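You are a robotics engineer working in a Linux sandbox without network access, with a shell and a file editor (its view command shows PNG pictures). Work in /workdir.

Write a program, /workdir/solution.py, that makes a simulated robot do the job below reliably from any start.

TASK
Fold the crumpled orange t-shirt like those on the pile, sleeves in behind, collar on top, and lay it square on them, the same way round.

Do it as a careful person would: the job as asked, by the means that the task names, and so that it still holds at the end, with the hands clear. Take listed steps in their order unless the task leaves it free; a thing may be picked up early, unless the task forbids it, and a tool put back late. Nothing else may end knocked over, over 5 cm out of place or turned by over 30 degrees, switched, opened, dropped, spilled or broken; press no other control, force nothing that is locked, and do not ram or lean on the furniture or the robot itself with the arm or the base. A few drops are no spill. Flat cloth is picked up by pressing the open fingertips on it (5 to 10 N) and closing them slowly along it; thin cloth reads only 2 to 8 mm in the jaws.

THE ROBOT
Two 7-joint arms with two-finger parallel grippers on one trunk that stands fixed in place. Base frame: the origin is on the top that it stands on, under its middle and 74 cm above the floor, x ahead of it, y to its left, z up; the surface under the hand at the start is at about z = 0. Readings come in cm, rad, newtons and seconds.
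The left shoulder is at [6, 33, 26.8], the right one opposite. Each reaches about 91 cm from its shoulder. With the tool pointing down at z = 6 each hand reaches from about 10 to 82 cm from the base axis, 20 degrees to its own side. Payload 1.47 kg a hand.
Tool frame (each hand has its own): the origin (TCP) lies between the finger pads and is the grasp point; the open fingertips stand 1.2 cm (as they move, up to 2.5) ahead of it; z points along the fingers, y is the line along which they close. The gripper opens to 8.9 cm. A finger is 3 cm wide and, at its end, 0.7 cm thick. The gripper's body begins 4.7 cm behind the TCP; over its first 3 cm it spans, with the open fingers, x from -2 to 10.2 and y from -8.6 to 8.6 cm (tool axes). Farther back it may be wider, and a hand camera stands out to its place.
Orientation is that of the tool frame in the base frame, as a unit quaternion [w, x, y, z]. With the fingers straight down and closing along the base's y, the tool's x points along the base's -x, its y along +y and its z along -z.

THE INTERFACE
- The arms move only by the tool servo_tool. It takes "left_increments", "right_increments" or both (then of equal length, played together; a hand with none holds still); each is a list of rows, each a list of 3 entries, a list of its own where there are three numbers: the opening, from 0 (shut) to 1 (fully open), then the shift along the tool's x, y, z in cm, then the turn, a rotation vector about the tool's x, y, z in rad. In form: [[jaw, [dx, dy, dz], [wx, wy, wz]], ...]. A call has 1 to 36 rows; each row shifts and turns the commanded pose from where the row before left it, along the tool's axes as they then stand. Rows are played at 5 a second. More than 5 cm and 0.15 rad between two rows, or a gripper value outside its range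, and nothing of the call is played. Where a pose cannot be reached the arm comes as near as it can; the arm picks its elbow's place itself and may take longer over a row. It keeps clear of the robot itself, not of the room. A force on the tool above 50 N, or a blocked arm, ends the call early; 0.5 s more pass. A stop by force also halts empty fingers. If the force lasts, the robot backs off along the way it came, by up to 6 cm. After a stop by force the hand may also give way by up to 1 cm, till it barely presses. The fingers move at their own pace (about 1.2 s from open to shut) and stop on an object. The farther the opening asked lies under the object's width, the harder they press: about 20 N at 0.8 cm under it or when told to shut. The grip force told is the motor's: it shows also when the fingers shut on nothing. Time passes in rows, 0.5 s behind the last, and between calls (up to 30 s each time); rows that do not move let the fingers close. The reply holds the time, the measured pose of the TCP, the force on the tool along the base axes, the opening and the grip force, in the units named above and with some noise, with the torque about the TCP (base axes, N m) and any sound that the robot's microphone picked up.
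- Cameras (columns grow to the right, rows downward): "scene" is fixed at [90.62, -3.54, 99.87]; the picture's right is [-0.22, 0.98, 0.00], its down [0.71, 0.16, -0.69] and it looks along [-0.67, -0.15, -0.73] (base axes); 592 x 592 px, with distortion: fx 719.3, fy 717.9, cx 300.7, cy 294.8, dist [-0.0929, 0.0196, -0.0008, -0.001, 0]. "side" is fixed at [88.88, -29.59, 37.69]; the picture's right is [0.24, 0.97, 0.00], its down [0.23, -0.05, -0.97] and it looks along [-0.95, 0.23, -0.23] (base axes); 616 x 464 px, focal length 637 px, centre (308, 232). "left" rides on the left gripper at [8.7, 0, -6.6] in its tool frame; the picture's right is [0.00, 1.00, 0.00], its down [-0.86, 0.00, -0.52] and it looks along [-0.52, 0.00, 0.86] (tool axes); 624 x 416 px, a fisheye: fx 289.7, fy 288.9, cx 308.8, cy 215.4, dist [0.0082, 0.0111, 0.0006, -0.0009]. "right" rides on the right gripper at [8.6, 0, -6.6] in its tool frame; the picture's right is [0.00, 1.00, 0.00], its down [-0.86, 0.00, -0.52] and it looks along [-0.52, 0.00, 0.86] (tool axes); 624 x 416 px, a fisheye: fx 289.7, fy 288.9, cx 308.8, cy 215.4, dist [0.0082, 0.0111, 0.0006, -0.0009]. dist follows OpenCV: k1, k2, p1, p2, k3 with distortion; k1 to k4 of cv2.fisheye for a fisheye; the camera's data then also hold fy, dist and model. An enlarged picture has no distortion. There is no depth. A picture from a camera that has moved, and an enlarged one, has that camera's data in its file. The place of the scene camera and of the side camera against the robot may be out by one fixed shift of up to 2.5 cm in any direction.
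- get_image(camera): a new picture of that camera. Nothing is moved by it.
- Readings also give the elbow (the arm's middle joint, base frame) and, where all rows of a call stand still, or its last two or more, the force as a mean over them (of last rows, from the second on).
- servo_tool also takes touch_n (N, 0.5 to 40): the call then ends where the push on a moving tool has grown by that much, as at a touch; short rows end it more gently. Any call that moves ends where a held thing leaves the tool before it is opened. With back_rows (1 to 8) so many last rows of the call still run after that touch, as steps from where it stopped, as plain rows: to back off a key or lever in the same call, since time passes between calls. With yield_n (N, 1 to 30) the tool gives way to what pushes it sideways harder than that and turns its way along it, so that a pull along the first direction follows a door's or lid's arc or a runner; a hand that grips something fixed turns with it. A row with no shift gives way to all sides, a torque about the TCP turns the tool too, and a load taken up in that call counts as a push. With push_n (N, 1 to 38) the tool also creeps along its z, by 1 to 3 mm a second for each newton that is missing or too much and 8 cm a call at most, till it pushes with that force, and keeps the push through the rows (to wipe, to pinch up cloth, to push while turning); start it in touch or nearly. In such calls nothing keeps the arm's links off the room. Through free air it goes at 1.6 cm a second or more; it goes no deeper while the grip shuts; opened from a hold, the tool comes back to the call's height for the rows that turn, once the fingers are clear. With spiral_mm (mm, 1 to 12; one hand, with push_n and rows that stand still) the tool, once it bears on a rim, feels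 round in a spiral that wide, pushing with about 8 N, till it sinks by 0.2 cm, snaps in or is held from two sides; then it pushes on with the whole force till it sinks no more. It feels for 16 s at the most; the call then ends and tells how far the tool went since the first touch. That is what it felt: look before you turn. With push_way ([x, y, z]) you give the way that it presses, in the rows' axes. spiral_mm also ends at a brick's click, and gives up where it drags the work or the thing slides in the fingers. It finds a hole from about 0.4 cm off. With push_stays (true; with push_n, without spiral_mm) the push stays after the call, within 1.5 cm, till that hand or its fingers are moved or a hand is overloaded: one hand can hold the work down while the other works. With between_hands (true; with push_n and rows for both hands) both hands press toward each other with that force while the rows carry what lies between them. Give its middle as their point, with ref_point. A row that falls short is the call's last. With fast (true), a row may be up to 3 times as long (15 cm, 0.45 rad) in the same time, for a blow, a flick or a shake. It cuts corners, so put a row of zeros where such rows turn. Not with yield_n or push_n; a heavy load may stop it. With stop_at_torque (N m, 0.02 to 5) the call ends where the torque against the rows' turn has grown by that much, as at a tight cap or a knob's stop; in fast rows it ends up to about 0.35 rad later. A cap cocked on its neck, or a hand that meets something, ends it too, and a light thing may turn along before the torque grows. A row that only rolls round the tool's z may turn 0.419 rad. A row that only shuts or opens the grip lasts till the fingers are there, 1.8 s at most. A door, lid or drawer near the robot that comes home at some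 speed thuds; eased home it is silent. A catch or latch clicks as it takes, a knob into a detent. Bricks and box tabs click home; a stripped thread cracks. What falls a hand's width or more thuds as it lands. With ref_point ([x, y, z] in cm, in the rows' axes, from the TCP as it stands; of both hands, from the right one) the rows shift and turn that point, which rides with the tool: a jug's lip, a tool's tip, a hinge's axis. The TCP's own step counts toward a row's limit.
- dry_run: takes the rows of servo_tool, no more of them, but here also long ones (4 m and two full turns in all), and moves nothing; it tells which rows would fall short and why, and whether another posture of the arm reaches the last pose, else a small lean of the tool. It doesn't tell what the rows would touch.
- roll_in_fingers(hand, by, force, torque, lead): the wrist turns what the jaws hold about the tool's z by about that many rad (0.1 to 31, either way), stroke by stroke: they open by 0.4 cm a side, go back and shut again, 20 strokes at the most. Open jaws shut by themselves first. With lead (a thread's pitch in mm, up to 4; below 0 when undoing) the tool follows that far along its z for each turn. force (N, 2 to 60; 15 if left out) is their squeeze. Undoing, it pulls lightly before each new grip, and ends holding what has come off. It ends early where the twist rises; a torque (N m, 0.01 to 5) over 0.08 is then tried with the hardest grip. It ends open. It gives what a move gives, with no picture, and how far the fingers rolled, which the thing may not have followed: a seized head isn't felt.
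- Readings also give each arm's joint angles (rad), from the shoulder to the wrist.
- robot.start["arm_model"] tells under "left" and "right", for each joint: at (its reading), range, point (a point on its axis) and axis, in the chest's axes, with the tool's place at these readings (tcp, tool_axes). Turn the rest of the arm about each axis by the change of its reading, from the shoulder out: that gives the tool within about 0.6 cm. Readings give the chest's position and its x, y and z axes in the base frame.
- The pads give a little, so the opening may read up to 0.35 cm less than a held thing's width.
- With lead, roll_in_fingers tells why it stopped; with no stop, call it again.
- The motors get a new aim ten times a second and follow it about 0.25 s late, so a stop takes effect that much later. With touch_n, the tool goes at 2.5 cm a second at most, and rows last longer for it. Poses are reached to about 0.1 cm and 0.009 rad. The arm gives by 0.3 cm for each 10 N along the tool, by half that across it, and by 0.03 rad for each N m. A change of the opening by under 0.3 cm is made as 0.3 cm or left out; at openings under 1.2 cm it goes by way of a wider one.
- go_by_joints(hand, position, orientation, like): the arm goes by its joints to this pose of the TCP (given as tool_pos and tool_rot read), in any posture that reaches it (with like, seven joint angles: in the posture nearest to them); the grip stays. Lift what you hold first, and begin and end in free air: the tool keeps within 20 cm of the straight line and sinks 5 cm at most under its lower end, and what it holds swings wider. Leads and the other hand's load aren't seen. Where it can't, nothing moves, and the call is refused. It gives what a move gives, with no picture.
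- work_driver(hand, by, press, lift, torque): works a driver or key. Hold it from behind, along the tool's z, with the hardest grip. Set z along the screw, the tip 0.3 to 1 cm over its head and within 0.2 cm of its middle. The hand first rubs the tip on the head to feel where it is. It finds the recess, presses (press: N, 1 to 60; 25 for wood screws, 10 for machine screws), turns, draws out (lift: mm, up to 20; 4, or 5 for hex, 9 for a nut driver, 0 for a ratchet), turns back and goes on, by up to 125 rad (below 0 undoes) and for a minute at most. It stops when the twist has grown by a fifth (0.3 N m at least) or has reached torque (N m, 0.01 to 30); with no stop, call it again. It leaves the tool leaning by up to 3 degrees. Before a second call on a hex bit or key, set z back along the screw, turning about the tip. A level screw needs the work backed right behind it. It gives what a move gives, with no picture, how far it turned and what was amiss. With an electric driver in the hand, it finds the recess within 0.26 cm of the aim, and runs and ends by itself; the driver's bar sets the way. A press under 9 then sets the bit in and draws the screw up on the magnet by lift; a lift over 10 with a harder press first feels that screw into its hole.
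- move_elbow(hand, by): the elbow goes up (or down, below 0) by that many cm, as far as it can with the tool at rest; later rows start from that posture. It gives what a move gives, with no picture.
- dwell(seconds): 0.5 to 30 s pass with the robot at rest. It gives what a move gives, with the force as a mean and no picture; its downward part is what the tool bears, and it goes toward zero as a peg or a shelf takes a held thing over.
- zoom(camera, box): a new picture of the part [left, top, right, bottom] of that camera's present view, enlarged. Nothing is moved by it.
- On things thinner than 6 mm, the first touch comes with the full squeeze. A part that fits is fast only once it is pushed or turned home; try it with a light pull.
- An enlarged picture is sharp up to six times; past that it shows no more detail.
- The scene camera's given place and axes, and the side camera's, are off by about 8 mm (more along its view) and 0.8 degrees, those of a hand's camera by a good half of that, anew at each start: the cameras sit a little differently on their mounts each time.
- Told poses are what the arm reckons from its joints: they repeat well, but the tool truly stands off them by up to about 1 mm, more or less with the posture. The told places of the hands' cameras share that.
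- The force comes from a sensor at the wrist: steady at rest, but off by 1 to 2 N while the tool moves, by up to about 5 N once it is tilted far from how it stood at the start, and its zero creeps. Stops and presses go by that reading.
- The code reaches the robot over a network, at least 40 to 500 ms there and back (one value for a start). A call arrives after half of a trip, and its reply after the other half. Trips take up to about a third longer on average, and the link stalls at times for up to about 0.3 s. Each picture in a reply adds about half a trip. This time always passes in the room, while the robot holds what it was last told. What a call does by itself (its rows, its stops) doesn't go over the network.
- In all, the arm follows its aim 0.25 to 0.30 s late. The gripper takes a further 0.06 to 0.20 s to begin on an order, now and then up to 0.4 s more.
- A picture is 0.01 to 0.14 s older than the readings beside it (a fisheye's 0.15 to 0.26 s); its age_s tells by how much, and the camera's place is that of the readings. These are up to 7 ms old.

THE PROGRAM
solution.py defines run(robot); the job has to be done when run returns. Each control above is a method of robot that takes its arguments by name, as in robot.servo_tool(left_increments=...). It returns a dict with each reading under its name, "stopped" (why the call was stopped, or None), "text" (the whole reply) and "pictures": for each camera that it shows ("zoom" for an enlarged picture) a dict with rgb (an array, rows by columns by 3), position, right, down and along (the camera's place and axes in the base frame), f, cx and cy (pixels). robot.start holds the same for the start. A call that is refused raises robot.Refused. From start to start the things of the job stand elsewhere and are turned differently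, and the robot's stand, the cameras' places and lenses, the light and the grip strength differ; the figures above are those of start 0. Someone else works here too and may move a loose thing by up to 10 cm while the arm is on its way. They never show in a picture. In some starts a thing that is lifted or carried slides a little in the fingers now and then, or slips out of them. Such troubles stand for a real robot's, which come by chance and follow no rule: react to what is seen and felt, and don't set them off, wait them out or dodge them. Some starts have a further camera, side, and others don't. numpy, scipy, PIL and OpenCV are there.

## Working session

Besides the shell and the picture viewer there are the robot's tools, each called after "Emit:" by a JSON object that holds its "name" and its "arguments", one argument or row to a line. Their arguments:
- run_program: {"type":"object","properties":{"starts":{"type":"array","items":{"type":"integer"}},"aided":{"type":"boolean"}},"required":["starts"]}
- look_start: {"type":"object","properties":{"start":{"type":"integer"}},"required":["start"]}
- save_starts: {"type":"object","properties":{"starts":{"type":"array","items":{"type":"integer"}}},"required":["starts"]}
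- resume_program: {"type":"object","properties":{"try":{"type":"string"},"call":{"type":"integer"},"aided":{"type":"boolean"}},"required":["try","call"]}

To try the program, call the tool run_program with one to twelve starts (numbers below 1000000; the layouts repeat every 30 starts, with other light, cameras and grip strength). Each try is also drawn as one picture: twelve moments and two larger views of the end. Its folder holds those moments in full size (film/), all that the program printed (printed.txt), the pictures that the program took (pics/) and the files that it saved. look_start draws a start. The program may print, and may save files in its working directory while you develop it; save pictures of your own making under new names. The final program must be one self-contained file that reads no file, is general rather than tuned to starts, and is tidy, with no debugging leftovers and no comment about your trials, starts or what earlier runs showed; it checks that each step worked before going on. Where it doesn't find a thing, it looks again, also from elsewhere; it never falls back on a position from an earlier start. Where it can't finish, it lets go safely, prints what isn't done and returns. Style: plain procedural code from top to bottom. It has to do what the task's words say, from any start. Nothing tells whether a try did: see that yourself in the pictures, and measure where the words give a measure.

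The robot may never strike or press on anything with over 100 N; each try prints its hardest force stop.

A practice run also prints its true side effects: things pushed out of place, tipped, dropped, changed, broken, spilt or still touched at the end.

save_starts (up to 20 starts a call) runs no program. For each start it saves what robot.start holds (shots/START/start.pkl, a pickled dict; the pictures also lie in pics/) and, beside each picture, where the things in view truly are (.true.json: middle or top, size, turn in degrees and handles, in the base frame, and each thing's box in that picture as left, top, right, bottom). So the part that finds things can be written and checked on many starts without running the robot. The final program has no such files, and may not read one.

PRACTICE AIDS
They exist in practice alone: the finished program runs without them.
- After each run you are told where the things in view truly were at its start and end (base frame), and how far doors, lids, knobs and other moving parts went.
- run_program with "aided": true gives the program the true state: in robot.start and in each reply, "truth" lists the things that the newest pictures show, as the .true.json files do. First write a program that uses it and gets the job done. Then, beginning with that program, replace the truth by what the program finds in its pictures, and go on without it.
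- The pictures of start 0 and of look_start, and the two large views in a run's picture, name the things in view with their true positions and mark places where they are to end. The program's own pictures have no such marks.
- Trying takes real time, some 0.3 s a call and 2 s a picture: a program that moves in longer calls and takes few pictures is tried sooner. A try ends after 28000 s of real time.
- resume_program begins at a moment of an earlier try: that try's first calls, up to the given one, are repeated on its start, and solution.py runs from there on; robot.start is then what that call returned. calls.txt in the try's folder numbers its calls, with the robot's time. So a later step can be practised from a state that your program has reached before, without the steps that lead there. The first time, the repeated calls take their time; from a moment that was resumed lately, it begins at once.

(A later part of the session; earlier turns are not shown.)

```bash
cd /workdir; grep -h -B7 -m1 "would meet" runs/007_start0/log.txt runs/007_start3/log.txt | cut -c1-250; grep -h "would meet\|blocked\|out of reach" runs/00[67]*/log.txt | cut -c14-200 | sort | uniq -c | sort -rn | head -20
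```

```text
[110.7 1829]   back 3.0 it1 bend 0.0 
[113.9 1893]     l [35.9, 14.8, 43.5, 0.1, 16.1, -0.1] g8.88 F[0.1, -0.1, 0.0] r [36.2, -15.0, 43.4, 359.8, 16.0, 0.1] g8.83 F[0.3, 0.2, -0.7]
[113.9 1918] LOOK 5 open area 566 print 0 cost 1.66 [2.8 1.8 3.  0.5 0.6 2.9] {'middle': [22.62, -7.82], 'along': [0.06, 1.0], 'width': 20.62, 'length': 53.65, 'fill': 0.51} {'own_corners': [[33.3, -4.1, 0.2], [17.5, 19.2, 0.3], [17.4, 15.3, 2.6], [1
[113.9 1918] near fold [0. 0.] 0.0 [-20.  -24.7 -20.  -23.2 -20.  -24.7] [-0.0, -0.0, -0.0, -0.0, -0.0, -0.0, -0.0, -0.0, -0.0, -0.0, -0.0, -0.0, -0.0, -0.0, -0.0, -0.0, -0.0, -0.0, -0.0]
[113.9 1920]   plan ['left', 'right'] room 1.7 cost 4.0 it8 bend 3.2 Rself 1.7@2 Rwalls 2.1@1 tilts [11, 35]
[120.0 2026]     l [16.5, 16.6, 10.1, 86.9, 4.1, -14.2] g4.96 F[-0.1, -0.3, 0.3] r [14.0, -27.1, 10.2, 266.7, 5.7, 41.0] g4.96 F[0.5, -0.2, 0.4]
[121.4 2054]     l [16.5, 16.4, 6.5, 86.8, 2.1, -12.7] g4.96 F[0.2, -0.2, 0.1] r [14.0, -27.0, 8.4, 266.8, 5.2, 39.2] g4.96 F[0.6, 0.2, 0.4]
[121.4 2054]     !! right hand out of reach, approached as far as the arm can: row 1 (row 1: the arm would meet the robot's body; short by 1.5 cm and 0.035 rad)
--
[116.2 2232]   back 2.6 it0 bend 0.0 
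[118.2 2236]     l [36.0, 14.7, 43.3, 0.0, 16.1, -0.2] g8.88 F[1.0, -0.2, 0.1] r [36.2, -15.0, 43.4, 360.2, 16.2, -0.1] g8.84 F[0.3, 1.0, -0.9]
[118.2 2242] LOOK 6 open area 504 print 0 cost 1.89 [2.6 1.4 3.  1.1 2.5 1.6] {'middle': [19.75, -7.12], 'along': [0.0, 1.0], 'width': 16.25, 'length': 51.5, 'fill': 0.6} {'own_corners': [[23.3, -17.6, 1.9], [16.2, 1.9, 1.4], [16.6, 18.0, 0.8], [16.4
[118.2 2242] near fold [0. 0.] 0.0 [-20.  -24.7 -20.  -23.2 -19.6 -24. ] [-0.0, -0.0, -0.0, -0.0, -0.0, -0.0, -0.0, -0.0, -0.0, -0.0, -0.0, -0.0, -0.0, -0.0, -0.0, -0.0, -0.0, -0.0, -0.0]
[118.2 2244]   plan ['left', 'right'] room 1.6 cost 3.9 it8 bend 4.3 Rself 1.6@2 tilts [0, 36]
[124.3 2253]     l [24.5, 8.0, 10.2, 77.2, -0.2, -0.1] g4.96 F[-0.1, 0.6, 0.0] r [16.0, -29.7, 10.2, 257.2, 13.6, 37.8] g5.00 F[-0.5, -0.2, 0.7]
[125.8 2257]     l [24.4, 7.9, 6.4, 77.2, -0.2, -0.1] g4.96 F[0.4, 0.2, -0.3] r [15.9, -29.8, 8.6, 256.9, 12.7, 37.4] g5.00 F[-0.7, -0.3, 0.9]
[125.8 2257]     !! right hand out of reach, approached as far as the arm can: row 1 (row 1: the arm would meet the robot's body; short by 1.8 cm and 0.035 rad)
      2     !! right hand out of reach, approached as far as the arm can: row 1 (row 1: the arm would meet the robot's body; short by 1.8 cm and 0.035 rad)
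      2     !! right hand out of reach, approached as far as the arm can: row 1 (row 1: the arm would meet the robot's body; short by 1.5 cm and 0.017 rad)
      1     !! stopped in row 7 (right hand): the arm was blocked (upper arm on something outside); the commanded pose is now the measured one
      1     !! stopped in row 3 (left hand): the arm was blocked (upper arm on something outside); the commanded pose is now the measured one
      1     !! right hand out of reach, approached as far as the arm can: row 5 (row 5: the arm would meet the robot's body; short by 0.6 cm and 0.0 rad)
      1     !! right hand out of reach, approached as far as the arm can: row 3 (row 3: the arm would meet the robot's body; short by 1.4 cm and 0.07 rad)
      1     !! right hand out of reach, approached as far as the arm can: row 3 (row 3: the arm would meet the robot's body; short by 1.0 cm and 0.0 rad)
      1     !! right hand out of reach, approached as far as the arm can: row 1 (row 1: the arm would meet the robot's body; short by 1.9 cm and 0.035 rad)
      1     !! right hand out of reach, approached as far as the arm can: row 1 (row 1: the arm would meet the robot's body; short by 1.8 cm and 0.017 rad)
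      1     !! right hand out of reach, approached as far as the arm can: row 1 (row 1: the arm would meet the robot's body; short by 1.7 cm and 0.052 rad)
      1     !! right hand out of reach, approached as far as the arm can: row 1 (row 1: the arm would meet the robot's body; short by 1.7 cm and 0.017 rad)
      1     !! right hand out of reach, approached as far as the arm can: row 1 (row 1: the arm would meet the robot's body; short by 1.5 cm and 0.035 rad)
```

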